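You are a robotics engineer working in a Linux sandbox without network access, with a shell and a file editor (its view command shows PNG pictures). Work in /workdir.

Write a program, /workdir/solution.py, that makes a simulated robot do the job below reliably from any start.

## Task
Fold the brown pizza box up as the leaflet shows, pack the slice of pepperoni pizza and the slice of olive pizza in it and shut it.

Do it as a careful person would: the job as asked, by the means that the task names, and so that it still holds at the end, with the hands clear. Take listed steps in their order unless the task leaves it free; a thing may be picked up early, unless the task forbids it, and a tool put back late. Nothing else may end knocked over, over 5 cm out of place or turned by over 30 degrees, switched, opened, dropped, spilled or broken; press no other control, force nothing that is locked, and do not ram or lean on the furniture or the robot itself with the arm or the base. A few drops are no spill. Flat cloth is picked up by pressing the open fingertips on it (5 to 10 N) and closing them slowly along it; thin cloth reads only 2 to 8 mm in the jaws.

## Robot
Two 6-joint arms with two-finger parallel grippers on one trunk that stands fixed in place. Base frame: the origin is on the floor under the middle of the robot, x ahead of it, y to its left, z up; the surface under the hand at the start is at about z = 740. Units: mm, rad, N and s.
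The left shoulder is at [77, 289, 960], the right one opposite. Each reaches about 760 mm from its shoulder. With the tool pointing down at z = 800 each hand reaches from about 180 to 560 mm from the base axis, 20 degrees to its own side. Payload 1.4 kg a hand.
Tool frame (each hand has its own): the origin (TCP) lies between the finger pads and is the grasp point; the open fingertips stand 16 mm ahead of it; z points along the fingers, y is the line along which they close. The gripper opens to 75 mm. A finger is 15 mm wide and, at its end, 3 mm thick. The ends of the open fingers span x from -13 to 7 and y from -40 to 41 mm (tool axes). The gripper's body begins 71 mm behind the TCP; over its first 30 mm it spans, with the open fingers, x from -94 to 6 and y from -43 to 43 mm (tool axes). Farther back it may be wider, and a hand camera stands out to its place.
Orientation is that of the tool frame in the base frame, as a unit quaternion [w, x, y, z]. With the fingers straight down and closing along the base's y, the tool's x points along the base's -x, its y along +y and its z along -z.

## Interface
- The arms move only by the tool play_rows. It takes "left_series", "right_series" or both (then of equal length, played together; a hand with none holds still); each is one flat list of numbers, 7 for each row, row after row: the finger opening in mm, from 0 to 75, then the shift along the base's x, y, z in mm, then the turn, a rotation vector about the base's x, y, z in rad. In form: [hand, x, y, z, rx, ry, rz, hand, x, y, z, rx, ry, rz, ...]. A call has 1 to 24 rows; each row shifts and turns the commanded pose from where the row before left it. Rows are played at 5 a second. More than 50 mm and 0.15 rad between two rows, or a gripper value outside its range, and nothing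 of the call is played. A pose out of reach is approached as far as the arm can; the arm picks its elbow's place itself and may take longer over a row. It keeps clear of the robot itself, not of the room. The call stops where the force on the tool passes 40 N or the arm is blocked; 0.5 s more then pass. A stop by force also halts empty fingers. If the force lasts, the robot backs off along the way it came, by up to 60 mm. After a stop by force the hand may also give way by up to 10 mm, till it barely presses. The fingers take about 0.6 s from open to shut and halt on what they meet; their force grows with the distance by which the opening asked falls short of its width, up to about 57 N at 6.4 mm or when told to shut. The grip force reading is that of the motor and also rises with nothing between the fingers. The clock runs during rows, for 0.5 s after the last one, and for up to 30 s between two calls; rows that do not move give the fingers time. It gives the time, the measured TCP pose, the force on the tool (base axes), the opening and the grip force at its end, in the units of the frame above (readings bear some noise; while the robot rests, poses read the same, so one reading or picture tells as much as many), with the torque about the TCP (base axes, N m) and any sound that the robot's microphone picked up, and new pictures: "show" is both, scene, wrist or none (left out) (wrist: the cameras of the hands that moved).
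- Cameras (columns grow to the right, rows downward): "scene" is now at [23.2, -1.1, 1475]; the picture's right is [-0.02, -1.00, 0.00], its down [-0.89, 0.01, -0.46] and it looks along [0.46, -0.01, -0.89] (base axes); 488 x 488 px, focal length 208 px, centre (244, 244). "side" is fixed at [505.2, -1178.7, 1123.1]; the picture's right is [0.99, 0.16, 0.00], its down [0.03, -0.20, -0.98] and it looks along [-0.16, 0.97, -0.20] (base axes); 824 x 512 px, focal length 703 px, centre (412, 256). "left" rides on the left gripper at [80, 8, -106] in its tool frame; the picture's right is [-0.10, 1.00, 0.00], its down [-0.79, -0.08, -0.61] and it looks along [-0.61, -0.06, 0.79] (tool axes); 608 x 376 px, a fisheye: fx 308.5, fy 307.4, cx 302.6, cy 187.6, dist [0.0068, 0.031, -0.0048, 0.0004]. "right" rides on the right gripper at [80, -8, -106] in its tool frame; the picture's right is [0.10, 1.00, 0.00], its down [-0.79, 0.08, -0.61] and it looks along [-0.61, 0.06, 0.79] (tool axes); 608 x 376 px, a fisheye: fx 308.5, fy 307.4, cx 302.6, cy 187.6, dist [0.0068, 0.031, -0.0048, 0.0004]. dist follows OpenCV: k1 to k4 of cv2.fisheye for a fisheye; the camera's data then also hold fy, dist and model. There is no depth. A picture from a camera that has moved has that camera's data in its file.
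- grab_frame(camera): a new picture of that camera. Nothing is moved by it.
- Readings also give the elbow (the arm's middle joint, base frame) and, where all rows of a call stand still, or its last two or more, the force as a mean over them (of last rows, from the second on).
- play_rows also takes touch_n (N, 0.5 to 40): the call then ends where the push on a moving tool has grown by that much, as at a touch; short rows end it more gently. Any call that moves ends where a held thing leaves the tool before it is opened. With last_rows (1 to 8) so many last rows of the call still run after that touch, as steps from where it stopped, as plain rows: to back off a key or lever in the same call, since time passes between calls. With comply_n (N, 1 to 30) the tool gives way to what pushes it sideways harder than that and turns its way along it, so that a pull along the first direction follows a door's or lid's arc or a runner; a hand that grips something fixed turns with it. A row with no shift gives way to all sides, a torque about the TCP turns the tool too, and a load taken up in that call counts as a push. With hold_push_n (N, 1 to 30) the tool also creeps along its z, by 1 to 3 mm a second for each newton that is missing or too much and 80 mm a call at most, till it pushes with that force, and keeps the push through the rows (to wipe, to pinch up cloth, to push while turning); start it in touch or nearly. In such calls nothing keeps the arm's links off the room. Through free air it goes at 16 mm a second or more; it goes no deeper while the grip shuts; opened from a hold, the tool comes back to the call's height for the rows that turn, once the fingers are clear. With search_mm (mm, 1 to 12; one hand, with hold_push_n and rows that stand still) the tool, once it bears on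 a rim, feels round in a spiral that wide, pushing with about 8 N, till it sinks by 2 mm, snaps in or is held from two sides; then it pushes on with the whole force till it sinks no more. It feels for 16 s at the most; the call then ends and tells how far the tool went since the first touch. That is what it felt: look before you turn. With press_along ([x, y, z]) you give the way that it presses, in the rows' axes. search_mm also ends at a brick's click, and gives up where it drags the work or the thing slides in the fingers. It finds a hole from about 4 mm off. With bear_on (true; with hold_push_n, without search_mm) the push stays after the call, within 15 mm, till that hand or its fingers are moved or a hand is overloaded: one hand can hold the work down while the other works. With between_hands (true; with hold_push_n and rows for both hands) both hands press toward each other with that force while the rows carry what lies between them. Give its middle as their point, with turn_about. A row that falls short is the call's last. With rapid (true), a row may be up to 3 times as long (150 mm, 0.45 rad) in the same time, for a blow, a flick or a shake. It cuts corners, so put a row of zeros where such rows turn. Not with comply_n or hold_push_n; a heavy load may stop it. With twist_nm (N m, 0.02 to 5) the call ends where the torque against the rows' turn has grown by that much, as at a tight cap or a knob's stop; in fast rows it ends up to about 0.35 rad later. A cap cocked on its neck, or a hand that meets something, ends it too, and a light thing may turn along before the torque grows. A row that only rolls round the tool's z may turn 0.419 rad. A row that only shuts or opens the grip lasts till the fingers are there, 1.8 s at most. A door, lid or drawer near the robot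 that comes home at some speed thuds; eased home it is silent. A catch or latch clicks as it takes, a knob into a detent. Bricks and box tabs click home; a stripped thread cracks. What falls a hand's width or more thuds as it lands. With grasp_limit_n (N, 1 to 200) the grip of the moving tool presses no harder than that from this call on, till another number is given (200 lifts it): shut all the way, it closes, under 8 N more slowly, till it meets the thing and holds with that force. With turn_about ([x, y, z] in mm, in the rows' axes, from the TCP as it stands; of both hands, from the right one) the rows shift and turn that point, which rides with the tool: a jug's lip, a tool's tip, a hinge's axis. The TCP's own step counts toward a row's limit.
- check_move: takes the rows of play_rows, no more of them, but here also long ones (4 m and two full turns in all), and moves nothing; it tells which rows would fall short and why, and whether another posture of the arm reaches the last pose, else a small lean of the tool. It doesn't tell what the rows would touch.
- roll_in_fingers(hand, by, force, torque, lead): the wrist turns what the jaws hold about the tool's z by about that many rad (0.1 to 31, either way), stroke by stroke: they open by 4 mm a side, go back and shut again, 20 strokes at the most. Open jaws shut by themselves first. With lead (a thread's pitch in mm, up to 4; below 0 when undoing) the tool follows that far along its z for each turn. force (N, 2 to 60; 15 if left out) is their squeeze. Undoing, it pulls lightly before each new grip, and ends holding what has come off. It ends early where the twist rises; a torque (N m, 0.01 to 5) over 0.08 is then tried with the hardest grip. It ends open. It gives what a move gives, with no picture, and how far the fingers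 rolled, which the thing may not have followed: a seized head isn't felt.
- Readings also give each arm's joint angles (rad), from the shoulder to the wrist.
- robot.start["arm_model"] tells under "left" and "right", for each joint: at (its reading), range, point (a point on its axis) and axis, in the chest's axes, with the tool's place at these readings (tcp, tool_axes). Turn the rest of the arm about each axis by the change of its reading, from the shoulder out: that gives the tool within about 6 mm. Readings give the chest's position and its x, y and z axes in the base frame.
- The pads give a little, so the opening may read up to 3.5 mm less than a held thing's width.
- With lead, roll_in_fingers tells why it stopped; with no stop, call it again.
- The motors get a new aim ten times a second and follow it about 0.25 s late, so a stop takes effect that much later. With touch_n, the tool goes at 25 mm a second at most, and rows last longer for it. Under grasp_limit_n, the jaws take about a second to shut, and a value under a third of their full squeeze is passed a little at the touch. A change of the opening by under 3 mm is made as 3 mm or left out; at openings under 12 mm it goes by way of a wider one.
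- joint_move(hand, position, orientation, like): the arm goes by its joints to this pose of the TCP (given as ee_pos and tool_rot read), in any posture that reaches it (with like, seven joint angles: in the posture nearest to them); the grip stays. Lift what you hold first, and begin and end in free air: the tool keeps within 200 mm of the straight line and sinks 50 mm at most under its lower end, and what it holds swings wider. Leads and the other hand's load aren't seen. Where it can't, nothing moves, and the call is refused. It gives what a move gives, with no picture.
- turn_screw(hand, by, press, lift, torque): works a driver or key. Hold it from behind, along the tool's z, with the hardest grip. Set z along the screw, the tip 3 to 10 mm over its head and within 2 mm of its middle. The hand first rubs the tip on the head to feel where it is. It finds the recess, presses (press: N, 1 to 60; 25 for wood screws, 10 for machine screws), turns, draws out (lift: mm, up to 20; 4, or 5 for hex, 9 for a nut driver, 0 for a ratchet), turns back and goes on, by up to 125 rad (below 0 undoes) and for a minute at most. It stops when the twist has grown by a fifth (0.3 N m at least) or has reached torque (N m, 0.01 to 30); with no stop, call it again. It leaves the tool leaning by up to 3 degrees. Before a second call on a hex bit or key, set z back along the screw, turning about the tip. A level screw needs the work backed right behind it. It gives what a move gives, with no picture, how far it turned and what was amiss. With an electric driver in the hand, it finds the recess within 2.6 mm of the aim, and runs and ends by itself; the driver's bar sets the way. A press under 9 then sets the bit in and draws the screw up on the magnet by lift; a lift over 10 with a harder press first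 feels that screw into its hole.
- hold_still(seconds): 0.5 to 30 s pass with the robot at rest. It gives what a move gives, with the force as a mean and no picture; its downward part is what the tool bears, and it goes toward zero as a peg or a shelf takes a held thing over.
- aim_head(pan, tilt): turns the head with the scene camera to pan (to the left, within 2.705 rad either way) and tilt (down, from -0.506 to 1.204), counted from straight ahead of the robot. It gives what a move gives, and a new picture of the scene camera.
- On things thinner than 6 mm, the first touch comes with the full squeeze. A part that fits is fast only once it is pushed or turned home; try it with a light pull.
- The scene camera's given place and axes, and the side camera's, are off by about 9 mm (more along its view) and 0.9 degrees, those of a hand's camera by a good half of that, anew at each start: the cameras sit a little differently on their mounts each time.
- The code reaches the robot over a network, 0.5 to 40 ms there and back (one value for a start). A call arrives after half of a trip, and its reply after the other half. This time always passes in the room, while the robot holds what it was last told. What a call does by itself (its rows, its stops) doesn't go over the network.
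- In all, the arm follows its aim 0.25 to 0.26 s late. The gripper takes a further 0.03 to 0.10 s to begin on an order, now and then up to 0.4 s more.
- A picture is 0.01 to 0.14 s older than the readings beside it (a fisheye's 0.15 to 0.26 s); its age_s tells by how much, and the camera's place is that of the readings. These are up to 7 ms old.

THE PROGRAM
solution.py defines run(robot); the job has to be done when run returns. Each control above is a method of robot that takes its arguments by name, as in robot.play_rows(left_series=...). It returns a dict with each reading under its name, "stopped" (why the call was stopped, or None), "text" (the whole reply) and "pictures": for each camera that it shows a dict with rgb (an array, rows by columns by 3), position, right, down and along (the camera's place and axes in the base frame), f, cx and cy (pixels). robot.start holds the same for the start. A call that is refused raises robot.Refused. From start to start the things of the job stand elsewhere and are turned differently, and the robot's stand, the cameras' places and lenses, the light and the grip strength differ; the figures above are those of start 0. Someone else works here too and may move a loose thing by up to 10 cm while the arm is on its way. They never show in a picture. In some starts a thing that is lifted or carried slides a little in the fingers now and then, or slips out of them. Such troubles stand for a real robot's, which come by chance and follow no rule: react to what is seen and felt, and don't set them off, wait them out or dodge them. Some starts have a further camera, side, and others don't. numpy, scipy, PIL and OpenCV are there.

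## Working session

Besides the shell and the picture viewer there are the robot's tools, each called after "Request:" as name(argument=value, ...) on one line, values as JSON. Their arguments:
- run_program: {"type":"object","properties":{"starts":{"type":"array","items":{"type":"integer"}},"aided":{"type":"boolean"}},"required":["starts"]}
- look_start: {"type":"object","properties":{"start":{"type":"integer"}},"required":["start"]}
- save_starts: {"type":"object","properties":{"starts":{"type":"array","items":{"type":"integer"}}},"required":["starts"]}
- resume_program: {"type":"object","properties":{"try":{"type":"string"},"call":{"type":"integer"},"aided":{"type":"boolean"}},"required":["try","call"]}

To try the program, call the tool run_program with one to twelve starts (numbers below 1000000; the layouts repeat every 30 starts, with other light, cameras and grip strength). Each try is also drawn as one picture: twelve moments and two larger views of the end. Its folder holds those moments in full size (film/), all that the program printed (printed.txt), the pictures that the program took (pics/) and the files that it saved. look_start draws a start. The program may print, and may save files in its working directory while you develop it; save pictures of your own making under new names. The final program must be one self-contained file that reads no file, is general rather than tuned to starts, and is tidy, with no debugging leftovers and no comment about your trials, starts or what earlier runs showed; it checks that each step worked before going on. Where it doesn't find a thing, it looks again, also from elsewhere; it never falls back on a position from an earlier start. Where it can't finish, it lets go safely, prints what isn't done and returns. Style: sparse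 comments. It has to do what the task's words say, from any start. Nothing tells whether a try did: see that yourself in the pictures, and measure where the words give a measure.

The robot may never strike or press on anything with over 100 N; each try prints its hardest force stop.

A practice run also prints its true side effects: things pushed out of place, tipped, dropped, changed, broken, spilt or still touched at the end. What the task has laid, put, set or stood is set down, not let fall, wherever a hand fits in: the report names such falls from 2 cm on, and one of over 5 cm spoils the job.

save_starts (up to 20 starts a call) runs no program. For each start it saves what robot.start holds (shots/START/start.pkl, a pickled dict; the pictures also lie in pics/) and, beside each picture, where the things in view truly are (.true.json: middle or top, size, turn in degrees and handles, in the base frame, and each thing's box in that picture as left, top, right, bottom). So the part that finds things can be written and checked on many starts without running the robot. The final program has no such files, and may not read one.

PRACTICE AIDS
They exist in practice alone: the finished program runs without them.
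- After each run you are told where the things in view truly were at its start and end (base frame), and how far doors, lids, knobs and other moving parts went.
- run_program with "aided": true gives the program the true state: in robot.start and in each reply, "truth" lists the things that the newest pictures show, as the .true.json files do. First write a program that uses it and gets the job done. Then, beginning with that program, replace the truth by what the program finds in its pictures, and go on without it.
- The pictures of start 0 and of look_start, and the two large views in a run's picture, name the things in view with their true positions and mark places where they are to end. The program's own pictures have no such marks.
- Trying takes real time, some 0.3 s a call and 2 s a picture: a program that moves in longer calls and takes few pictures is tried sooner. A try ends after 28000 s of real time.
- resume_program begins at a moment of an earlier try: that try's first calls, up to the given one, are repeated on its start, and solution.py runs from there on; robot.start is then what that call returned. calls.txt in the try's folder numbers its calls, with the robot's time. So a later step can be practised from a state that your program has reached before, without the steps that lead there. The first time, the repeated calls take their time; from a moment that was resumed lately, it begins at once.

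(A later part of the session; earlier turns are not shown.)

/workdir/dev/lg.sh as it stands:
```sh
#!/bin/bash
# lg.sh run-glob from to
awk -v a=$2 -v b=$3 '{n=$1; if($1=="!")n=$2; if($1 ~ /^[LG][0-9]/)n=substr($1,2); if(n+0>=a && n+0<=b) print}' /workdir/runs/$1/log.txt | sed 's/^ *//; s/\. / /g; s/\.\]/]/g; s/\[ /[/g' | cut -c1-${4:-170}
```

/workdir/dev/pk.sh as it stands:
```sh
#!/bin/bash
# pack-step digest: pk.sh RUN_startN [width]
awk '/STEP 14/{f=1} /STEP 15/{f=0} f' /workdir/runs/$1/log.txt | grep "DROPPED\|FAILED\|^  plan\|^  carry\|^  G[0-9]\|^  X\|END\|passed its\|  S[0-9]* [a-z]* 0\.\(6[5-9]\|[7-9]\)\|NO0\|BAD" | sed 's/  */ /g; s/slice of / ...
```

```bash
cd /workdir && cat exp/n4.py | cut -c1-240; for l in 1.3 2 4; do echo "limit $l"; cat runs/114*/log.txt runs/113*/log.txt| awk -v l=$l '$1=="V" && $4==l && $5==0 {printf "%s ", ($8+$11)/2}' | tr ' ' '\n' | sort -n | tr '\n' ' '; echo; done; echo "limit 3 first nips"; for r in runs/119* runs/117* runs/115* runs/116* runs/118*; do awk '/ nip:/{ if(prev !~ / nip:/) print} {prev=$0}' $r/log.txt | grep -v " w[01]\?[0-9]\." | sed 's/.* g\([0-9.]*\) F.*/\1/'; done | sort -n | tr '\n' ' '; echo; echo second; for r in runs/119* runs/117* runs/115* runs/116* runs/118*; do awk '/ nip:/{ if(prev ~ / nip:/) print} {prev=$0}' $r/log.txt | grep -v " w[01]\?[0-9]\." | sed 's/.* g\([0-9.]*\) F.*/\1/'; done | sort -n | tr '\n' ' '; grep -n "SOFT =" runs/11[5-6]*/solution.py
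```

```text
def squash(job,arm,kind,place):
    v=job.picture(arm.side);place=best_place(slice_score(v,kind,12,76,0.9),place+grid(*[np.arange(-12,13,3)]*2,rad([-8,0,8])),vec(1.5,1.5,.05))[0]
    m,s=np.array([(best_place(slice_score(v,kind,12,76,s),place[None],vec(1.5,1.5,.05))[1],s) for s in np.arange(0.7,1.09,0.03)]).T
    i=int(np.clip(m.argmax(),2,len(m)-3));c=np.polyfit(s[i-2:i+3],m[i-2:i+3],2);return -c[1]/2/c[0]
def exp(job):
    job.achieve(4,job.survey)
    places=job.find_slices()
    for kind in places:
        arm,way,place=at_slice(job,kind,places)
        for i in range(N):
            arm.grip(65);job.play(grasp_limit_n=200)
            if i%len(V)==0:
                job.move(arm,way.pose(30,65),place,step=10);job.settle(arm,2)
                try: place=job.sight(arm,kind,place,12)
                except Failed: job.let_go();places[kind]=place;arm,way,place=at_slice(job,kind,places)
                print(f'T {kind[0]} f{way.grip[0]:.0f} free {squash(job,arm,kind,place):.3f}')
                job.move(arm,way.pose(14,65),place,step=4);job.settle(arm)
            limit,floor,rows=V[(i+i//len(V))%len(V)];floor=floor and (51.5 if way.grip[0] else 45.5)-floor
            arm.grip(62-i*0.77%3);job.play();n=job.robot.n
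            if rows: arm.grip(floor,rows);job.play(grasp_limit_n=limit)
            else: job.clench(arm,limit)
            o=f'{arm.width:.1f} {arm.squeeze:.1f} {job.robot.n-n}'
            arm.wait(4);job.play()
            print(f'V {kind[0]} {way.grip[0]:.0f} {limit} {floor:.1f} {rows} {o} {arm.width:.1f} {arm.squeeze:.1f} {squash(job,arm,kind,place):.3f}')
        arm.grip(65);job.move(arm,way.pose(90,65),place,step=10);job.play()
limit 1.3
0.9 0.95 1.05 1.05 1.1 1.1 1.15 1.15 1.25 1.5 1.8 2.1 2.5 2.85 3.5 3.7 3.8 3.95 3.95 6.25 
limit 2
1.4 1.65 1.65 1.7 1.85 2.25 2.4 2.45 2.6 2.95 3.1 3.4 3.4 3.5 3.55 3.7 3.85 4.15 4.6 4.95 
limit 4
2.4 2.6 2.95 3.1 3.1 3.2 3.55 3.6 3.6 3.65 4 4.2 4.6 4.7 4.75 4.8 4.95 5.65 5.8 6.55 
limit 3 first nips
1.3 1.5 1.5 1.5 1.6 1.6 1.8 1.9 1.9 1.9 1.9 1.9 2.0 2.0 2.0 2.1 2.1 2.1 2.1 2.1 2.2 2.2 2.2 2.3 2.3 2.3 2.4 2.4 2.4 2.4 2.4 2.4 2.4 2.4 2.4 2.4 2.4 2.5 2.5 2.5 2.5 2.5 2.5 2.5 2.5 2.6 2.6 2.6 2.6 2.6 2.6 2.6 2.7 2.7 2.7 2.7 2.7 2.8 2.8 2.8 2.8 2.8 2.8 2.8 2.8 2.9 2.9 2.9 2.9 2.9 2.9 2.9 2.9 2.9 2.9 3.0 3.0 3.0 3.0 3.0 3.0 3.0 3.0 3.0 3.1 3.1 3.1 3.1 3.1 3.1 3.1 3.1 3.1 3.2 3.2 3.2 3.2 3.2 3.2 3.2 3.2 3.3 3.3 3.3 3.3 3.3 3.4 3.4 3.4 3.4 3.4 3.4 3.4 3.4 3.4 3.4 3.5 3.5 3.5 3.5 3.5 3.5 3.5 3.5 3.6 3.6 3.6 3.6 3.6 3.6 3.6 3.6 3.6 3.7 3.7 3.7 3.7 3.7 3.7 3.7 3.8 3.8 3.8 3.8 3.8 3.9 3.9 3.9 3.9 4.0 4.1 4.1 4.1 4.1 4.1 4.2 4.2 4.2 4.2 4.3 4.3 4.3 4.3 4.4 4.6 4.6 4.6 4.6 4.7 4.7 4.7 4.7 4.7 4.7 4.8 4.8 4.8 4.8 4.8 4.8 4.9 4.9 5.0 5.0 5.0 5.0 5.0 5.0 5.0 5.0 5.0 5.0 5.1 5.1 5.1 5.1 5.1 5.1 5.2 5.3 5.3 5.3 5.3 5.4 5.4 5.4 5.4 5.5 5.5 5.5 5.5 5.5 5.5 5.5 5.5 5.6 5.6 5.6 5.6 5.6 5.6 5.7 5.7 5.7 5.7 5.8 5.8 5.9 5.9 6.0 6.0 6.0 6.0 6.0 6.0 6.1 6.1 6.2 6.2 6.2 6.2 6.3 6.3 6.3 6.3 6.4 6.4 6.4 6.5 6.5 6.6 6.6 6.6 6.7 6.7 6.8 6.8 6.9 7.0 7.0 7.1 7.2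 7.2 7.2 7.6 7.6 7.8 8.1 8.3 
second
1.4 1.6 1.8 2.0 2.0 2.0 2.0 2.0 2.0 2.0 2.1 2.1 2.2 2.3 2.3 2.3 2.3 2.3 2.4 2.4 2.4 2.4 2.4 2.5 2.5 2.5 2.6 2.6 2.6 2.6 2.6 2.6 2.6 2.7 2.7 2.7 2.7 2.7 2.7 2.7 2.7 2.7 2.7 2.7 2.8 2.8 2.8 2.8 2.8 2.8 2.9 2.9 2.9 2.9 2.9 2.9 2.9 3.0 3.0 3.0 3.0 3.0 3.0 3.0 3.1 3.1 3.1 3.1 3.1 3.1 3.1 3.1 3.1 3.1 3.1 3.2 3.2 3.2 3.2 3.2 3.2 3.2 3.2 3.2 3.3 3.3 3.3 3.3 3.3 3.4 3.4 3.4 3.4 3.4 3.4 3.5 3.5 3.5 3.5 3.5 3.6 3.6 3.6 3.6 3.6 3.6 3.6 3.7 3.7 3.7 3.7 3.7 3.7 3.8 3.8 3.8 3.8 3.8 3.9 3.9 3.9 3.9 3.9 3.9 4.0 4.0 4.0 4.0 4.0 4.0 4.1 4.1 4.1 4.2 4.2 4.2 4.3 4.3 4.3 4.4 4.5 4.5 4.5 4.6 4.6 4.7 4.7 4.7 4.7 4.7 4.8 4.8 4.8 4.8 4.8 4.9 4.9 4.9 4.9 5.0 5.0 5.0 5.0 5.0 5.0 5.0 5.0 5.0 5.1 5.1 5.1 5.1 5.1 5.1 5.2 5.2 5.2 5.2 5.2 5.2 5.3 5.3 5.3 5.3 5.4 5.4 5.4 5.4 5.5 5.5 5.5 5.6 5.6 5.7 5.7 5.7 5.7 5.8 5.8 5.8 5.9 5.9 5.9 5.9 5.9 5.9 5.9 6.0 6.0 6.0 6.0 6.0 6.0 6.0 6.0 6.1 6.1 6.1 6.1 6.2 6.2 6.2 6.2 6.3 6.3 6.4 6.5 6.6 6.6 6.6 6.7 6.8 6.8 6.8 6.8 6.9 7.0 7.1 7.2 7.2 7.2 7.2 7.5 7.6 7.6 7.6 7.7 8.3 runs/115_start215/solution.py:1088:SOFT = 3
runs/115_start223/solution.py:1088:SOFT = 3
runs/115_start227/solution.py:1088:SOFT = 3
runs/115_start232/solution.py:1088:SOFT = 3
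runs/116_start211/solution.py:1088:SOFT = 3
runs/116_start220/solution.py:1088:SOFT = 3
runs/116_start229/solution.py:1088:SOFT = 3
runs/116_start233/solution.py:1088:SOFT = 3
```

```bash
cd /workdir && dev/pk.sh 119_start248 110 | head -120
```

```text
 S571 pep 0.90 of1 floor 12 tilt 0 [ 416. -184.5 -117. ] err [-1.4 -6.7 -0.9] 12.0 0
 S571 olive 0.88 of1 floor 12 tilt 0 [443. -80.4 64.4] err [-3.4 -6.1 -1.6] 12.0 0
 carry l ('side', 1) [364.2 229.5 4.2] [350. 157.2 1.7]
 plan [351. 149.8 1.6] r:[0. 8. 4.],ber[-36. -6. 4.],cos-6.0 2s
 S593 olive 0.88 of2 floor 12 tilt 0 [445.9 -81.4 64.1] err [-0.5 -7.1 -1.8] 12.0 0
 G599 olive 0.93 of1 floor 12 tilt 0 moved [1.8 0.7 0.9] err [-1.4 -6.1 -0.9] 12.0 0
 G605 olive 0.92 of1 floor 12 tilt 0 moved [-0.7 2.4 0.1] err [-2.8 -4.7 -0.8] 12.0 0
 G614 olive 0.88 of2 floor 15 tilt 3 moved [0.6 7.6 1.3] err [-2.5 -4.8 -0.7] 15.0 2
! 614 FAILED the slice hangs loose pack:2531 serve:2573 take:2612 check_hold:2566
 S630 pep 0.91 of1 floor 12 tilt 0 [ 416.5 -183.4 -117.9] err [-0.9 -5.7 -1.8] 12.0 0
 S630 olive 0.88 of1 floor 12 tilt 0 [441.6 -90.6 62.4] err [-1.7 -6.4 -2.5] 12.0 0
 plan [349.5 151.7 1.5] r:[0. 8. 4.],ber[-36. -6. 4.],cos-6.0 0s
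 S634 olive 0.88 of2 floor 12 tilt 0 [440.3 -89.9 63. ] err [-2.9 -5.7 -1.9] 12.0 0
 G640 olive 0.90 of1 floor 12 tilt 0 moved [-1.8 0.8 0.8] err [-3.4 -5.9 -1.1] 12.0 0
 G646 olive 0.91 of1 floor 12 tilt 0 moved [0.8 0.7 0.9] err [-3.7 -4.9 -0.2] 12.0 0
 G655 olive 0.89 of2 floor 14 tilt 3 moved [1.5 2.4 0.1] err [ 0. -5.9 -1. ] 17.0 3
 L659 r NO-0.04 e[ 25.1 -121.4 14.4] BAD
 L661 r ok0.67 e[ 2.4 8. -0.4] BAD
! 661 FAILED the box has moved pack:2531 serve:2580 look:1981
 S683 pep 0.91 of1 floor 12 tilt 0 [ 417.4 -183.3 -117.6] err [-1. -6.5 -1.5] 12.0 0
 S683 olive 0.88 of1 floor 12 tilt 0 [ 433.2 -106.5 62.9] err [ 0.3 -5.5 -2. ] 12.0 0
 carry l ('side', 1) [324.3 271.4 -13. ] [298.7 177.8 -20.2]
 plan [296. 177.8 -20.5] r:[ 0. 16. -4.],ber[30. -6. 3.],cos-5.0 2s
 S702 olive 0.84 of2 floor 12 tilt 0 [ 432.1 -106.1 64.7] err [-0.8 -5. -0.3] 12.0 0
 G708 olive 0.86 of1 floor 12 tilt 0 moved [ 9.3 -8.1 -1.9] err [ 0.4 -4.9 -1.2] 12.0 0
 G714 olive 0.87 of1 floor 12 tilt 0 moved [-4.8 0.6 -1.1] err [-0.2 -3.9 -1.3] 12.0 0
 G723 olive 0.81 of2 floor 13 tilt 3 moved [0.2 2.1 2.4] err [ 1.9 -6.4 -0.1] 16.0 1
 L726 r NO0.26 e[ 27.2 -106.8 14.5] BAD
 L728 r NO0.14 e[ 27.2 -106.7 14.6] BAD
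 L730 r NO0.07 e[ 27.2 -106.7 14.6] BAD
 L732 r NO0.27 e[ 27.2 -106.7 14.6] BAD
! 732 FAILED the box can't be made out pack:2531 serve:2580 look:1979 inspect:2010
 L750 l NO0.25 e[ 19. -113.6 11.5] BAD
 S758 pep 0.92 of1 floor 12 tilt 0 [ 417.5 -183.5 -117.6] err [-0.9 -6.7 -1.4] 12.0 0
 S758 olive 0.89 of1 floor 12 tilt 0 [ 435. -116.6 58.9] err [-0.7 -5.5 -2. ] 12.0 0
 carry l ('side', 1) [272.6 288.7 -31.9] [299.5 163.1 -16.1]
 L763 l NO0.17 e[-4.4 -2.7 0.1] s+=90-7 
 L766 l NO0.28 e[-4.4 -2.7 0.1] s+=90-7 
 L780 l NO0.26 e[-4.3 -7.7 0.3] BAD
 plan [302. 168. -16.9] r:[ 0. 16. 4.],ber[30. -6. 3.],cos-5.0 4s
 S787 olive 0.86 of2 floor 12 tilt 0 [ 434.5 -116.8 59.9] err [-1.2 -5.6 -1. ] 12.0 0
 G793 olive 0.89 of1 floor 12 tilt 0 moved [ 1.8 -1.6 -0.7] err [ 0.1 -5.9 -0.7] 12.0 0
 G799 olive 0.87 of1 floor 12 tilt 0 moved [-0.5 -0.3 -0.2] err [ 0. -6.5 -1. ] 12.0 0
 G808 olive 0.83 of2 floor 16 tilt 2 moved [1.4 8.3 2.4] err [ 2.2 -7. -1.2] 18.0 4
 L811 r NO0.13 e[ 39. -110. 5.3] BAD
 L813 r NO-0.09 e[ 39. -109.9 5.4] BAD
 L815 r NO-0.01 e[ 39. -109.9 5.4] BAD
 L817 r NO0.19 e[ 39.1 -110. 5.4] BAD
! 817 FAILED the box can't be made out pack:2531 serve:2580 look:1979 inspect:2010
 L835 l NO0.27 e[ 39. -110. 5.3] BAD
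 S844 pep 0.91 of1 floor 12 tilt 0 [ 417.5 -183.5 -117. ] err [-1. -6.7 -0.9] 12.0 0
 S844 olive 0.89 of1 floor 12 tilt 0 [ 431.1 -129.3 55.6] err [-1.4 -6.2 -1.3] 12.0 0
 carry l ('side', 1) [263.1 276.9 -22.5] [294.3 174.3 -15.3]
 L849 l NO0.22 e[ 0.2 -1.1 -0.3] 
 L852 l NO0.26 e[ 0.2 -1.1 -0.3] 
 plan [292.2 171. -15.7] r:[ 0. 16. -4.],ber[30. -6. 3.],cos-5.0 3s
 S872 olive 0.84 of2 floor 12 tilt 0 [ 430.5 -128.2 55.6] err [-2. -5.2 -1.3] 12.0 0
 G878 olive 0.89 of1 floor 12 tilt 0 moved [ 0.5 -1.3 -0.3] err [-0.7 -5.5 -1.6] 12.0 0
 G884 olive 0.87 of1 floor 12 tilt 0 moved [-1.8 2. 1.4] err [-3.3 -5.8 -0.2] 12.0 0
 G893 olive 0.70 of2 floor 21 tilt 2 moved [-1.1 18. -2.2] err [-8.3 -2.2 -4.3] 14.0 3
! 893 FAILED the slice has moved pack:2531 serve:2573 take:2612 check_hold:2563 sight:2547
 S909 pep 0.89 of1 floor 12 tilt 0 [ 435.3 -174.1 -122.2] err [-1.4 -7. -0.1] 10.0 0
 S909 olive 0.89 of1 floor 12 tilt 0 [ 424.2 -132.5 55.9] err [-0.1 -4.6 -1. ] 12.0 0
 plan [290.7 174.8 -16.1] r:[ 0. 16. -4.],ber[30. -6. 3.],cos-5.0 0s
 S913 olive 0.85 of2 floor 12 tilt 0 [ 424.1 -134.7 55.6] err [-0.3 -6.8 -1.3] 12.0 0
 G919 olive 0.88 of1 floor 12 tilt 0 moved [ 5.4 -1.4 -0.8] err [-0.2 -4.1 -1.1] 12.0 0
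 G925 olive 0.31 of1 floor 12 tilt 0 moved [ -1.4 -27.3 5.3] err [ 15.2 -24.8 0.3] 20.0 37
! 925 FAILED the slice has moved pack:2531 serve:2573 take:2597 sight:2547
 S934 pep 0.89 of1 floor 12 tilt 0 [ 436.7 -173.2 -122.8] err [-0.9 -7. -0.7] 10.0 0
 S934 olive 0.90 of1 floor 12 tilt 0 [ 427.9 -132.1 53.2] err [-0.5 -5.2 -1.7] 12.0 0
 plan [290.6 175.3 -16. ] r:[ 0. 16. -4.],ber[30. -6. 3.],cos-5.0 0s
 S938 olive 0.83 of2 floor 12 tilt 0 [ 427.2 -134.5 53.5] err [-1.3 -7.6 -1.4] 12.0 0
 G944 olive 0.87 of1 floor 12 tilt 0 moved [ 1.6 -0.6 -0.8] err [-1.8 -6.5 -1.2] 12.0 0
 G950 olive 0.88 of1 floor 12 tilt 0 moved [-0.8 0.9 2.7] err [ 0.1 -4.7 -0.5] 12.0 0
 G959 olive 0.78 of2 floor 14 tilt 3 moved [ 3.9 4.5 13. ] err [ 1.3 -6.1 -1.8] 16.0 3
! 962 FAILED stopped in row 4 (right hand): the held thing left pack:2531 serve:2579 ferry:2924 ferry:2619 pla
 S972 pep 0.89 of1 floor 12 tilt 0 [ 446.5 -176. -113.6] err [-1.1 -7.7 -1.5] 10.0 0
 S972 olive 0.89 of1 floor 12 tilt 0 [ 416.9 -138.4 66.6] err [-0.3 -5.6 -1.3] 12.0 0
 plan [290.6 175.5 -16.1] r:[ 0. 16. 0.],ber[30. -6. 3.],cos-6.0 0s
 S976 olive 0.87 of2 floor 12 tilt 0 [ 416.1 -138.3 68.1] err [-1.2 -5.5 0.2] 12.0 0
 G981 olive 0.90 of1 floor 12 tilt 0 moved [ 1.2 -1.7 -0.5] err [ 0.8 -5. -0.3] 12.0 0
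 G987 olive 0.88 of1 floor 12 tilt 0 moved [-0.3 1.6 0. ] err [-0.8 -4.6 -0.3] 12.0 0
 G993 olive 0.82 of2 floor 34 tilt 1 moved [2.1 0.7 5.4] err [ 2.8 -4.3 -1.3] 35.0 0
 G998 olive 0.85 of2 floor 47 tilt 0 moved [ 0.7 -1.1 -0.1] err [ 3.1 2.7 -1.2] 45.0 1
 S1009 olive 0.85 of1 floor 3 tilt 0 [321. 155.2 163.7] err [ 2.1 -4. -2.3] 3.0 0
 S1015 pep 0.89 of1 floor 12 tilt 0 [ 453.2 -169.9 -109.4] err [-1.6 -7.4 -1.2] 10.0 0
 carry l ('side', 1) [290.8 174.8 -16.3] [312.8 107.8 -19.8]
 plan [310.4 107.7 -20. ] r:[180. 16. 0.],ber[-24. 12. 0.],cos-6.0 2s
 S1036 pep 0.88 of2 floor 12 tilt 0 [ 450.9 -168.5 -108.9] err [-3.8 -6. -0.8] 10.0 0
 G1042 pep 0.89 of1 floor 12 tilt 0 moved [-0.4 -2.1 1.1] err [-5.7 -5. 0.4] 10.0 0
 G1046 pep 0.87 of1 floor 12 tilt 0 moved [ 0. -1.5 -0.3] err [-7.1 -4.5 0.1] 10.0 0
 G1053 pep 0.84 of2 floor 31 tilt 1 moved [0.9 4.5 0.6] err [-4.9 -4.2 -0.5] 29.0 0
 G1058 pep 0.84 of2 floor 47 tilt 0 moved [-0.6 0.9 -0. ] err [ 1.1 -3.9 -0.8] 42.0 1
 S1070 pep 0.86 of1 floor 3 tilt 0 [296.9 130. -21. ] err [ 2.6 -1.6 -0.9] 1.0 0
 S1070 olive 0.83 of1 floor 3 tilt 0 [340.1 89.5 159.6] err [ 2.4 -4.3 -1.3] 3.0 0
```

```bash
cd /workdir && dev/lg.sh 119_start248 590 662 170 | grep -v "^S\|travel"; cat src/b_arm.py
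```

```text
592 spot_slices:2468 r[70 -239 59] lag[3.5 15.2 24.6] w69.7 g0.1 F[-2 -1 0] |  336 161 741 3.0 0
594 take:2596 r[76 -243 30] lag[3.5 13.6 17.2] w66.7 g0.1 F[-2 -0 3] |  336 161 741 3.0 0
595 take:2596 r[79 -243 28] lag[1.1 10.5 17.9] w66.7 g0.1 F[2 1 2] |  336 161 741 3.0 0
596 take:2596 r[78 -241 31] lag[3.3 9.7 15.5] w66.7 g0.0 F[0 -0 0] |  336 161 741 3.0 0
597 take:2596 r[77 -242 31] lag[4.4 10.2 15.1] w66.9 g0.2 F[-0 -0 -0] |  336 161 741 3.0 0
598 sight:2544 r[79 -242 32] lag[2.9 10.4 14.3] w66.9 g0.2 F[-0 -0 -1] |  336 161 741 3.0 0
G599 olive 0.93 of1 floor 12 tilt 0 moved [1.8 0.7 0.9] err [-1.4 -6.1 -0.9] 12.0 0
600 take:2596 r[77 -241 13] lag[3.1 13 20.2] w66.7 g0.0 F[-0 -1 6] |  336 161 741 3.0 0
601 take:2596 r[77 -241 13] lag[2.4 12.6 19.2] w66.7 g0.0 F[1 1 0] |  336 161 741 3.0 0
602 take:2596 r[76 -241 13] lag[3.8 13.8 19 ] w66.9 g0.4 F[3 1 -0] |  336 161 741 3.0 0
603 take:2596 r[79 -240 16] lag[1.5 12.6 16.4] w66.9 g0.1 F[-0 0 0] |  336 161 741 3.0 0
604 sight:2544 r[78 -240 16] lag[2 12.8 16.3] w66.9 g0.0 F[-0 -0 -1] |  336 161 741 3.0 0
G605 olive 0.92 of1 floor 12 tilt 0 moved [-0.7  2.4  0.1] err [-2.8 -4.7 -0.8] 12.0 0
606 take:2600 r[76 -240 12] lag[1.2 12.7 3.8] w66.5 g0.2 F[-2 -2 8] |  336 161 741 3.0 0
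607 take:2600 r[76 -240 11] lag[0.6 12.4 3.1] w66.5 g0.0 F[2 -1 8] |  336 161 741 3.0 0
608 take:2600 r[76 -240 11] lag[0.6 12.4 3.1] w66.7 g0.0 F[1 -0 6] |  336 161 741 3.0 0
609 take:2600 r[76 -240 11] lag[0.6 12.4 3.1] w66.7 g0.1 F[1 -0 6] |  336 161 741 3.0 0
610 nip:1236 r[82 -232 9] lag[-5.5 4.9 5.1] w39.1 g1.9 F[1 0 4] |  336 161 741 3.0 0
611 nip:1236 r[79 -236 14] lag[-1.8 8.7 6 ] w35.7 g5.0 F[-0 -0 -1] |  336 161 741 3.0 0
612 check_hold:2559 r[74 -238 17] lag[3.4 11.4 18.2] w35.7 g5.7 F[-0 1 -1] |  336 161 741 3.0 0
613 sight:2544 r[73 -239 17] lag[4.3 11.9 18.1] w35.7 g4.9 F[0 -0 -1] |  336 161 741 3.0 0
G614 olive 0.88 of2 floor 15 tilt 3 moved [0.6 7.6 1.3] err [-2.5 -4.8 -0.7] 15.0 2
! 614 FAILED the slice hangs loose pack:2531 serve:2573 take:2612 check_hold:2566
615 nip:1236 r[73 -239 17] lag[4.3 11.9 18.1] w35.7 g5.3 F[0 -0 -1] |  336 161 741 3.0 0
616 lay:2626 r[77 -240 13] lag[6.9 9.1 18.3] w35.7 g5.3 F[-3 -1 1] |  336 161 741 3.0 0
617 lay:2626 r[77 -243 13] lag[6.3 8.9 17.1] w35.9 g4.9 F[2 2 1] |  336 161 741 3.0 0
618 lay:2626 r[84 -242 13] lag[0.1 8.5 16.6] w35.9 g4.9 F[-1 -0 -1] |  336 161 741 3.0 0
619 lay:2626 r[83 -243 14] lag[1.9 9 16.4] w35.9 g4.7 F[0 -0 -2] |  336 161 741 3.0 0
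620 lay:2628 r[81 -242 10] lag[2.5 10.8 6.4] w35.7 g4.2 F[-1 -1 9] |  336 161 741 3.0 0
621 lay:2631 r[78 -245 11] lag[5.6 14.5 5.4] w47.5 g0.1 F[-2 -2 10] |  336 161 741 3.0 0
622 let_go:2763 r[84 -243 65] lag[0.4 11.7 18.2] w47.9 g0.1 F[0 -1 -0] |  336 161 741 3.0 0
625 inspect:2007 l[-10 15 130] lag[1.3 2.6 0.6] w75.0 g0.0 F[-1 -0 1] |  336 161 741 3.0 0
L626 l ok0.51 e[-1.5 -2.4 -0.5] 
629 spot_slices:2468 r[62 -320 139] lag[3.1 12.1 22.8] w74.9 g0.1 F[-2 -1 0] |  336 161 741 3.0 0
633 spot_slices:2468 r[72 -245 59] lag[0.8 11.8 22.6] w69.7 g0.0 F[-2 -1 0] |  336 161 741 3.0 0
635 take:2596 r[73 -252 26] lag[3 12.4 21.6] w66.9 g0.0 F[0 0 -0] |  336 161 741 3.0 0
636 take:2596 r[72 -254 25] lag[5.2 12 21.2] w66.9 g0.0 F[1 1 -1] |  336 161 741 3.0 0
637 take:2596 r[76 -252 30] lag[2.2 10.1 16.6] w66.9 g0.1 F[0 0 -1] |  336 161 741 3.0 0
638 take:2596 r[73 -253 29] lag[4.1 11 17.1] w66.9 g0.0 F[1 1 -1] |  336 161 741 3.0 0
639 sight:2544 r[73 -253 29] lag[4.1 11 17.1] w66.9 g0.1 F[1 0 -1] |  336 161 741 3.0 0
G640 olive 0.90 of1 floor 12 tilt 0 moved [-1.8  0.8  0.8] err [-3.4 -5.9 -1.1] 12.0 0
641 take:2596 r[73 -251 13] lag[1.8 10.8 20.5] w66.7 g0.1 F[1 -0 4] |  336 161 741 3.0 0
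642 take:2596 r[72 -252 13] lag[1.6 10.9 19 ] w66.9 g0.0 F[1 1 -1] |  336 161 741 3.0 0
643 take:2596 r[72 -252 13] lag[2.4 11.3 19 ] w66.9 g0.0 F[-0 1 0] |  336 161 741 3.0 0
644 take:2596 r[71 -252 15] lag[3.5 11.8 17.7] w66.9 g0.0 F[0 -1 -1] |  336 161 741 3.0 0
645 sight:2544 r[71 -252 15] lag[3.5 11.8 17.7] w66.9 g0.0 F[0 -0 -1] |  336 161 741 3.0 0
G646 olive 0.91 of1 floor 12 tilt 0 moved [0.8 0.7 0.9] err [-3.7 -4.9 -0.2] 12.0 0
647 take:2600 r[72 -251 12] lag[2.3 11.8 3.6] w66.5 g0.0 F[-2 -1 10] |  336 161 741 3.0 0
648 take:2600 r[72 -252 11] lag[1.6 12.1 2.8] w66.5 g0.0 F[2 -0 7] |  336 161 741 3.0 0
649 take:2600 r[72 -252 11] lag[1.6 12.1 2.8] w66.5 g0.1 F[1 -1 7] |  336 161 741 3.0 0
650 take:2600 r[72 -252 11] lag[1.6 12.1 2.8] w66.5 g0.1 F[1 -1 6] |  336 161 741 3.0 0
651 nip:1236 r[78 -245 10] lag[-4.2 4.4 4.4] w38.6 g3.6 F[1 0 4] |  336 161 741 3.0 0
652 nip:1236 r[71 -248 10] lag[2.8 8.4 9.2] w38.6 g3.1 F[-1 -1 -1] |  336 161 741 3.0 0
653 check_hold:2559 r[69 -250 16] lag[4.9 9.9 19.5] w38.6 g2.7 F[-0 -0 -2] |  336 161 741 3.0 0
654 sight:2544 r[69 -250 16] lag[5.2 10 19.4] w38.6 g3.5 F[0 0 -2] |  336 161 741 3.0 0
G655 olive 0.89 of2 floor 14 tilt 3 moved [1.5 2.4 0.1] err [0  -5.9 -1 ] 17.0 3
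656 ferry:2619 r[68 -271 49] lag[12.6 13.2 24 ] w38.6 g3.8 F[2 1 -1] |  336 161 741 3.0 0 H49/3
657 ferry:2619 r[72 -272 48] lag[8.6 14.2 24.3] w38.6 g3.6 F[1 0 -0] |  336 161 741 3.0 0 H49/4
658 serve:2580 r[-18 -20 23] lag[5.2 11.5 26.7] w38.6 g3.4 F[-0 -0 0] |  310 280 741 -12.0 0
L659 r NO-0.04 e[ 25.1 -121.4   14.4] BAD
660 inspect:2007 r[-19 -21 69] lag[6 12.4 21.8] w38.6 g3.6 F[-1 -1 -1] |  310 280 741 -12.0 0 H66/4
L661 r ok0.67 e[2.4  8  -0.4] BAD
! 661 FAILED the box has moved pack:2531 serve:2580 look:1981
662 nip:1236 r[39 -145 69] lag[2.6 13.6 21.8] w38.6 g3.4 F[-0 -1 -1] |  310 280 741 -12.0 0 H66/4
LINK_MASS = vec(1.47, 0.98, 0.47, 0.40, 0.75)
STIFFNESS = vec(80, 80, 80, 10, 10, 10) * 1e3
JOINT_MARGIN = vec(0.1, 0.1, 0.1, 0.08, 0.1, 0.06)
HOME = vec(0.4, 0.7, 1.5, 0.9, 1.57, 0.0)


class Arm:
    """One arm: its error model, its planned rows, and the pose that it was last told."""

    # Joint offsets, joint gains, backlash, shift of the base, shift and turn of the camera.
    MEAN = np.r_[np.zeros(12), vec(-3, -1, 0, -1, 0, -1.5) / 1e3, np.zeros(9)]
    SPREAD = np.r_[vec(20, 25, 25, 45, 45, 50) / 1e3, np.full(6, 0.01), np.full(6, 0.0012),
                   2, 2, 4, np.full(3, 6.0), np.full(3, 0.009)]

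    def __init__(self, start, side):
        self.side, self.sign = side, 1 if side == "left" else -1
        self.chain = Chain(start, side)
        self.errors = self.MEAN.copy()
        self.read(start)
        self.told = self.chain.pose(self.q)
        self.q_told, self.q_plan = self.q.copy(), self.q.copy()
        self.drift, self.trail, self.rows = np.zeros(6), np.zeros((2, 6)), []
        self.opening, self.push, self.aside, self.load = 75.0, np.zeros(6), np.zeros(3), None
        view = View(start["pictures"][side], side)
        w, x, y, z = start[side + "_tool_rot"]
        r = Rotation.from_quat([x, y, z, w]).as_matrix()
        self.mount = r.T @ (view.p - start[side + "_ee_pos"]) - TIP * Z, r.T @ view.r

    def read(self, reply):
        self.q = np.array(reply[self.side + "_joint angles"])[JOINTS]
        self.width, self.force = reply[self.side + "_width"], reply[self.side + "_force"]

    def true_joints(self, q, errors):
        return q + errors[:6] + errors[6:12] * (q - HOME) + errors[12:18] * self.drift

    def pose(self, q=None, errors=None):
        errors = self.errors if errors is None else errors
        p, r = self.chain.pose(self.true_joints(self.q if q is None else q, errors))
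        return p + errors[18:21], r

    def lag(self):
        return self.pose(self.q_plan)[0] - self.pose()[0]

    def balls(self, q, opening=None):
        opening = self.opening if opening is None else opening
        return self.chain.balls(self.true_joints(q, self.errors), opening) + self.errors[18:21]

    def camera(self, q=None, errors=None):
        errors = self.errors if errors is None else errors
        p, r = self.pose(q, errors)
        return p + r @ (self.mount[0] + errors[21:24]), r @ rot_exp(errors[24:]) @ self.mount[1]

    def solve(self, p, r):
        """Joint readings for stacked true poses, and the room (rad) to the nearest limit."""
        e, chain = self.errors, self.chain
        q, spare = chain.solve(p - e[18:21], r)
        q = (q - self.true_joints(np.zeros(6), e)) / (1 + e[6:12])
        room = np.minimum(q - chain.low, chain.high - q) - JOINT_MARGIN
        return q, np.minimum(room.min(-1), (spare - 6) / 100)

    def dead_band(self, q):
        """How far each joint trails its aim through friction."""
        p, r, points, axes = self.chain.frames(q)
        centres = np.vstack([(points[1:4] + points[2:5]) / 2, points[5], p + r @ vec(-35, 0, -100)])
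        load = abs(LINK_MASS @ cross(centres - points[1], 9.81e-3 * Z) @ axes[1])
        return vec(5, 3 + 2.1 * load, 15, 13, 10, 9) / 1e3

    def lead(self, q):
        band = self.dead_band(q) + np.where(self.drift > 0, *self.trail)
        return self.drift * band + self.chain.torques(q, self.push) / STIFFNESS

    def last_aim(self):
        return self.rows[-1][0] if self.rows else self.q_told

    def add_aim(self, aim):
        aim = np.clip(aim, self.chain.low + 0.03, self.chain.high - 0.03)
        last = self.last_aim()
        (p0, r0), (p1, r1) = self.chain.pose(last), self.chain.pose(aim)
        count = int(max(norm(p1 - p0) / 45, norm(rot_log(r1 @ r0.T)) / 0.135)) + 1
        self.rows += [(last + (aim - last) * (i + 1) / count, self.opening) for i in range(count)]

    def add(self, q):
        self.drift = np.clip(self.drift + (q - self.q_plan) / 0.002, -1, 1)
        self.q_plan = q
        self.add_aim(q + self.lead(q))

    def line(self, p=None, r=None, opening=None, push=None, step=30.0, rows=1):
        """Plan a straight move of the fingertips; push is the force to press with at its end."""
        p0, r0 = self.pose(self.q_plan)
        p, r = p0 if p is None else p, r0 if r is None else r
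        spin = rot_log(r @ r0.T)
        pushes = self.push, self.push if push is None else np.r_[push, 0, 0, 0][:6]
        openings = self.opening, self.opening if opening is None else opening
        harder = norm(pushes[1][:3]) - norm(pushes[0][:3])
        count = int(np.ceil(max(rows, norm(p - p0) / step, norm(spin) / 0.11, harder / 3)))
        for t in np.arange(1, count + 1) / count:
            self.push = pushes[0] + (pushes[1] - pushes[0]) * t
            self.opening = openings[0] + (openings[1] - openings[0]) * t
            q, room = self.solve(p0 + (p - p0) * t, rot_exp(spin * t) @ r0)
            if room < -0.25:
                raise Failed(f"a pose is out of the {self.side} arm's reach")
            self.add(q)

    def shift(self, by, **options):
        self.line(self.pose(self.q_plan)[0] + by, **options)

    def withdraw(self, distance, opening=None):
        """Stop pressing, open, and draw the fingers back along themselves."""
        self.line(push=np.zeros(3), rows=2)
        if opening is not None:
            self.grip(opening)
        self.shift(-distance * self.pose(self.q_plan)[1][:, 2], step=15)

    def retreat(self):
        """Let go and draw back as far as the arm can, along the fingers and then upward."""
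        with suppress(Failed):
            self.withdraw(30, min(75, self.width + 25) if self.width > 1.5 else None)
        with suppress(Failed):
            self.shift(45 * Z, step=15)

    def grip(self, opening, rows=3):
        self.opening = opening
        self.wait(rows)

    def wait(self, rows):
        self.rows += [(self.last_aim(), self.opening)] * rows

    def trim(self):
        """Learn from what the joints still lack, and plan a row that takes it up."""
        error, band = self.q_plan - self.q, self.dead_band(self.q)
        self.trail += np.array([self.drift > 0.9, self.drift < -0.9]) * error * self.drift
        self.trail = np.clip(self.trail, -0.4 * band, 0.6 * band)
        self.drift = np.where(np.abs(error) > 0.003, np.sign(error), self.drift)
        self.add_aim(self.q_plan + self.lead(self.q_plan))

    def series(self, count):
        self.wait(max(0, count - len(self.rows)))
        values = []
        for self.q_told, opening in self.rows[:count]:
            p, r = self.chain.pose(self.q_told)
            p = p + self.aside
            shift = p - TIP * r[:, 2] - self.told[0] + TIP * self.told[1][:, 2]
            values += [np.clip(opening, 0, 75), *shift, *rot_log(r @ self.told[1].T)]
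            self.told = p, r
        del self.rows[:count]
        return [float(v) for v in values]

    def resume(self, rows):
        """Go on with these rows from where a stop has left the arm."""
        aim, opening = rows[0]
        self.rows = [(q, opening) for q in np.linspace(self.q_told, aim, 9)[1:]] + rows[1:]

    def forget_plan(self):
        self.rows, self.push, self.drift, self.aside = [], np.zeros(6), np.zeros(6), np.zeros(3)
        self.q_plan = self.q.copy()
```

```bash
cd /workdir && dev/lg.sh 119_start251 705 790 190 | grep -v "^S\|travel"
```

```text
705 lay:2626 r[34 12 21] lag[0.4 -1 0.1] w44.1 g4.3 F[-1 -1 -1] |  316 127 741 -6.0 0
706 lay:2628 r[35 15 10] lag[-2.5 -1.4 -1.9] w44.1 g4.3 F[0 1 -0] |  316 127 741 -6.0 0
707 lay:2631 r[34 16 10] lag[-2 -2.7 -1.5] w56.0 g0.1 F[0 -0 0] |  316 127 741 -6.0 0
708 serve:2590 r[30 13 85] lag[2.3 0.2 -0.6] w56.0 g0.0 F[-0 0 -1] |  316 127 741 -6.0 0
L709 r ok0.70 e[-4  10.9 -0.5] back=21-6 s+=90-6 BAD
712 spot_slices:2468 l[-15 27 163] lag[-0.2 1.4 -1.6] w74.9 g0.0 F[0 -0 1] |  316 127 741 -6.0 0
714 find_slices:2494 l[-15 27 163] lag[-0.2 1.4 -1.6] w74.9 g0.2 F[0 0 1] |  316 127 741 -6.0 0
L715 l ok0.41 e[1.6 -4.6  0.4] back=21-6 be+=90-5 
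! 716 MOVED board [449  -182.8    0.9] [454.4 -177.1    0.9]
719 inspect:2007 r[1 -50 139] lag[1.4 -3.6 -0.2] w74.9 g0.0 F[-1 -2 -0] |  316 127 741 -6.0 0
L720 r ok0.65 e[13  13.6 -0.3] back=21-7 be+=90-5 BAD
722 lower_lid:2695 r[21 -97 57] lag[-1.4 -0.3 -3.6] w9.8 g0.1 F[-1 -1 0] |  316 127 741 -6.0 0
723 lower_lid:2695 r[22 -94 56] lag[-1.3 -2.5 -1.4] w9.8 g0.2 F[-1 -1 -0] |  316 127 741 -6.0 0
724 lower_lid:2695 r[19 -99 52] lag[2 2.3 2.7] w9.8 g0.0 F[-0 -0 1] |  316 127 741 -6.0 0
725 lower_lid:2695 r[19 -98 52] lag[1.4 0.4 1.8] w9.8 g0.0 F[-1 -0 1] |  316 127 741 -6.0 0
726 lower_lid:2698 r[19 -114 -2] lag[1.5 23.4 47.7] w9.4 g0.2 F[1 -3 10] |  316 127 741 -6.0 0
728 lower_lid:2704 l[-23 196 174] lag[2.6 -192 -71.9] w0.0 g40.9 F[1 3 2] | lid=4 313 104 741 -5.0 0
729 lower_lid:2704 l[-23 19 128] lag[2.9 -15 -25.9] w0.0 g40.5 F[-1 17 25] | back=64 lid=61 be+=97 be-=98 313 103 741 -5.0 0
730 lower_lid:2708 r[19 -151 46] lag[0.8 0.3 3.9] w9.8 g0.0 F[1 1 -1] | back=68 be+=107 w+=87 be-=110 w-=91 313 80 741 -5.0 0
732 tuck_flap:2715 r[34 -106 166] lag[-12.3 27.2 17.4] w74.2 g0.0 F[1 -7 -1] |  303 65 741 -8.0 0
L733 r NO-0.32 e[25.9 75.7  2 ] back=55+35 lid=65-8 flap=69-9 be+=90-4 BAD
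734 tuck_flap:2719 r[20 -64 146] lag[-0.1 1.4 1.2] w33.9 g0.1 F[1 1 0] | back=53 lid=47 flap=61 be-=91 295 29 741 -7.0 0
735 tuck_flap:2719 r[21 -63 144] lag[-1.9 0.4 2.3] w33.9 g0.1 F[-1 -1 -1] |  295 29 741 -7.0 0
736 tuck_flap:2719 r[19 -62 145] lag[-0 -0.5 0.4] w33.9 g0.0 F[-0 0 -1] |  295 29 741 -7.0 0
737 tuck_flap:2722 r[19 -60 125] lag[0.5 -1.3 1.9] w33.9 g0.1 F[-0 1 0] |  295 29 741 -7.0 0
738 tuck_flap:2726 l[-23 101 44] lag[2.8 2.4 -2.7] w0.0 g41.2 F[-0 -0 0] | back=30 lid=29 295 29 741 -7.0 0
739 tuck_flap:2726 l[-17 102 41] lag[-3.5 0 -0.1] w0.0 g40.4 F[-1 -0 1] |  295 29 741 -7.0 0
740 tuck_flap:2726 l[-18 103 41] lag[-2.7 -1 -0.8] w0.0 g40.9 F[3 -0 -2] |  295 29 741 -7.0 0
741 tuck_flap:2726 l[-22 102 39] lag[1.6 0.1 1.7] w0.0 g40.7 F[0 -0 1] |  295 29 741 -7.0 0
742 tuck_flap:2728 l[-20 96 41] lag[0.2 -0.6 0.1] w0.0 g41.0 F[2 0 -1] |  295 29 741 -7.0 0
743 tuck_flap:2733 l[-19 91 43] lag[-0.7 4.4 -2.3] w0.0 g41.0 F[1 2 -1] r[20 -59 114] lag[-0.4 -5.7 -0.2] w33.9 g0.1 F[-1 1 0] |  295 29 741 -7.0 0
744 tuck_flap:2733 l[-19 91 43] lag[-0.9 4.5 -2.4] w0.0 g40.3 F[3 1 -2] r[21 -61 112] lag[-0.8 -4.1 1.6] w33.9 g0.0 F[1 0 1] |  295 29 741 -7.0 0
745 tuck_flap:2733 l[-21 92 41] lag[0.5 3.4 -0.4] w0.0 g41.3 F[1 1 0] r[21 -62 111] lag[-0.7 -2.4 2.9] w33.9 g0.1 F[0 0 0] |  295 29 741 -7.0 0
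746 tuck_flap:2733 l[-20 86 45] lag[-0.3 9.3 -4.5] w0.0 g40.9 F[2 1 -1] r[24 -52 105] lag[-2.9 -13.4 -5.9] w33.9 g0.0 F[-0 1 0] |  295 29 741 -7.0 0
747 tuck_flap:2733 l[-21 88 45] lag[0.7 7.9 -4.1] w0.0 g41.1 F[-0 -0 -0] r[17 -63 91] lag[4.7 -2.4 8.5] w33.9 g0.0 F[-0 -0 1] |  295 29 741 -7.0 0
748 tuck_flap:2733 l[-18 94 40] lag[-2 1.9 1.3] w0.0 g40.7 F[1 0 -0] r[18 -62 92] lag[3.5 -2.4 7.6] w33.9 g0.1 F[-0 -0 0] |  295 29 741 -7.0 0
749 tuck_flap:2733 l[-21 83 47] lag[0.8 12.3 -6 ] w0.0 g41.0 F[1 1 -1] r[23 -44 98] lag[-2.9 -17.8 -11.3] w33.9 g0.1 F[-1 0 0] |  295 29 741 -7.0 0
750 tuck_flap:2733 l[-20 85 46] lag[0.1 10.2 -4.8] w0.0 g41.0 F[0 1 -1] r[15 -60 75] lag[5 -1.4 11.3] w33.9 g0.1 F[1 0 2] |  295 29 741 -7.0 0
751 tuck_flap:2733 l[-17 94 39] lag[-3.4 1.1 2 ] w0.0 g41.4 F[0 0 -0] r[18 -58 76] lag[2.5 -3.1 10.4] w33.9 g0.1 F[1 1 -0] |  295 29 741 -7.0 0
752 tuck_flap:2733 l[-21 83 47] lag[1.3 12.1 -6.3] w0.0 g40.8 F[1 -1 -1] r[23 -42 85] lag[-3.5 -20.8 -10 ] w33.9 g0.1 F[0 -0 -0] |  295 29 741 -7.0 0
753 tuck_flap:2733 l[-19 86 45] lag[-1 9.2 -3.6] w0.0 g40.6 F[2 -0 0] r[16 -65 64] lag[3.3 2 10.5] w33.9 g0.1 F[-0 0 0] |  295 29 741 -7.0 0
754 tuck_flap:2733 l[-17 92 40] lag[-3 3.1 1 ] w0.0 g40.9 F[1 1 0] r[18 -62 65] lag[2 -0.5 9.4] w33.9 g0.0 F[0 1 0] |  295 29 741 -7.0 0
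755 tuck_flap:2733 l[-20 84 46] lag[0.2 11.8 -5 ] w0.0 g41.0 F[1 1 -0] r[23 -49 73] lag[-3.3 -16.3 -7.4] w33.9 g0.0 F[0 1 0] |  295 29 741 -7.0 0
756 tuck_flap:2733 l[-21 86 44] lag[1 9.6 -3.4] w0.0 g40.8 F[0 -0 0] r[15 -63 61] lag[5.3 -1.7 4.9] w33.9 g0.1 F[-1 0 1] |  295 29 741 -7.0 0
757 tuck_flap:2733 l[-17 93 40] lag[-3.1 2.5 1.3] w0.0 g40.7 F[2 0 -0] r[16 -65 61] lag[3.7 -0.2 5 ] w33.9 g0.2 F[-1 -0 1] |  295 29 741 -7.0 0
758 press_lid:2741 l[-20 93 41] lag[0.4 2.4 0.3] w0.0 g40.9 F[0 0 -0] r[21 -82 37] lag[-0.8 6.8 10.5] w65.8 g0.0 F[-1 0 0] |  295 29 741 -7.0 0
759 press_lid:2741 r[20 -79 39] lag[0.2 3.6 9.4] w65.8 g0.0 F[-0 0 -0] |  295 29 741 -7.0 0
760 press_lid:2741 r[16 -75 39] lag[3.7 -0.1 8.9] w65.8 g0.1 F[-0 -1 0] |  295 29 741 -7.0 0
761 shut:2681 l[-17 114 95] lag[-2.2 0.5 -3.6] w0.0 g41.1 F[0 -0 -1] r[20 -79 94] lag[0.1 1.2 3.7] w65.8 g0.0 F[1 0 -0] |  295 29 741 -7.0 0
764 turned_out:2018 r[-38 -87 189] lag[-1.3 -2.3 -0.5] w74.9 g0.0 F[1 1 0] |  295 29 741 -7.0 0
L765 recognise None [33.8 111.7   0.8] back=90/30 lid=57/29 flap=60/61 w+=87/87 w-=93/91
768 turned_out:2018 r[-11 -42 199] lag[1.3 0 0.5] w74.9 g0.0 F[-0 -2 -1] |  295 29 741 -7.0 0
L769 recognise None [33.8 111.6   0.8] back=90/30 lid=57/29 flap=60/61 w+=87/87 w-=93/91
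771 turned_out:2018 r[-72 -75 180] lag[1.3 1.8 0.9] w74.9 g0.2 F[-1 -2 -1] |  295 29 741 -7.0 0
L772 recognise 4 [12.7  6.8  0.1] back=37/30 lid=20/29 flap=58/61 w+=87/87 w-=93/91
776 pinch:2132 l[89 -32 71] lag[5.8 -1.1 2.5] w45.1 g0.0 F[-2 2 -0] |  295 29 741 -7.0 0
L777 l ok0.31 e[3  1.3 0.3] back=30+7 lid=29-9 s+=89-7 BAD
778 pinch:2135 l[90 -31 63] lag[-0.9 -3 1.9] w45.1 g0.1 F[3 -1 -1] |  295 29 741 -7.0 0
779 pinch:2135 l[91 -35 66] lag[-1.9 0.9 -1.9] w45.1 g0.1 F[2 -1 0] |  295 29 741 -7.0 0
780 pinch:2135 l[91 -36 69] lag[-1.6 1.8 -4.5] w45.1 g0.1 F[2 -2 -1] |  295 29 741 -7.0 0
781 pinch:2135 l[89 -34 64] lag[0.8 -0.2 2.3] w45.1 g0.1 F[0 0 0] |  295 29 741 -7.0 0
782 pinch:2137 l[86 -33 26] lag[1.9 -2.1 3 ] w45.1 g0.1 F[0 0 1] |  295 29 741 -7.0 0
783 pinch:2137 l[88 -34 27] lag[-0.1 -0.3 0.6] w45.1 g0.1 F[1 -2 -1] |  295 29 741 -7.0 0
784 clench:1229 l[87 -35 30] lag[-0.9 0.5 -0.7] w2.4 g29.5 F[1 -1 0] |  294 29 741 -7.0 0
785 pinch:2141 l[87 -35 30] lag[-0.9 0.5 -0.7] w2.4 g28.8 F[2 -1 -0] |  294 29 742 -7.0 0
786 carry:2118 l[140 25 32] lag[0.6 2.1 -0.9] w2.4 g28.8 F[-3 2 -0] |  346 64 743 5.0 1
787 carry:2124 l[85 -35 98] lag[1.5 0.5 -4.6] w44.4 g0.1 F[-0 -0 -1] |  345 64 741 5.0 0
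L788 l ok0.61 e[3.1 2.3 0.4] back=29+8 lid=29-9 BAD
```

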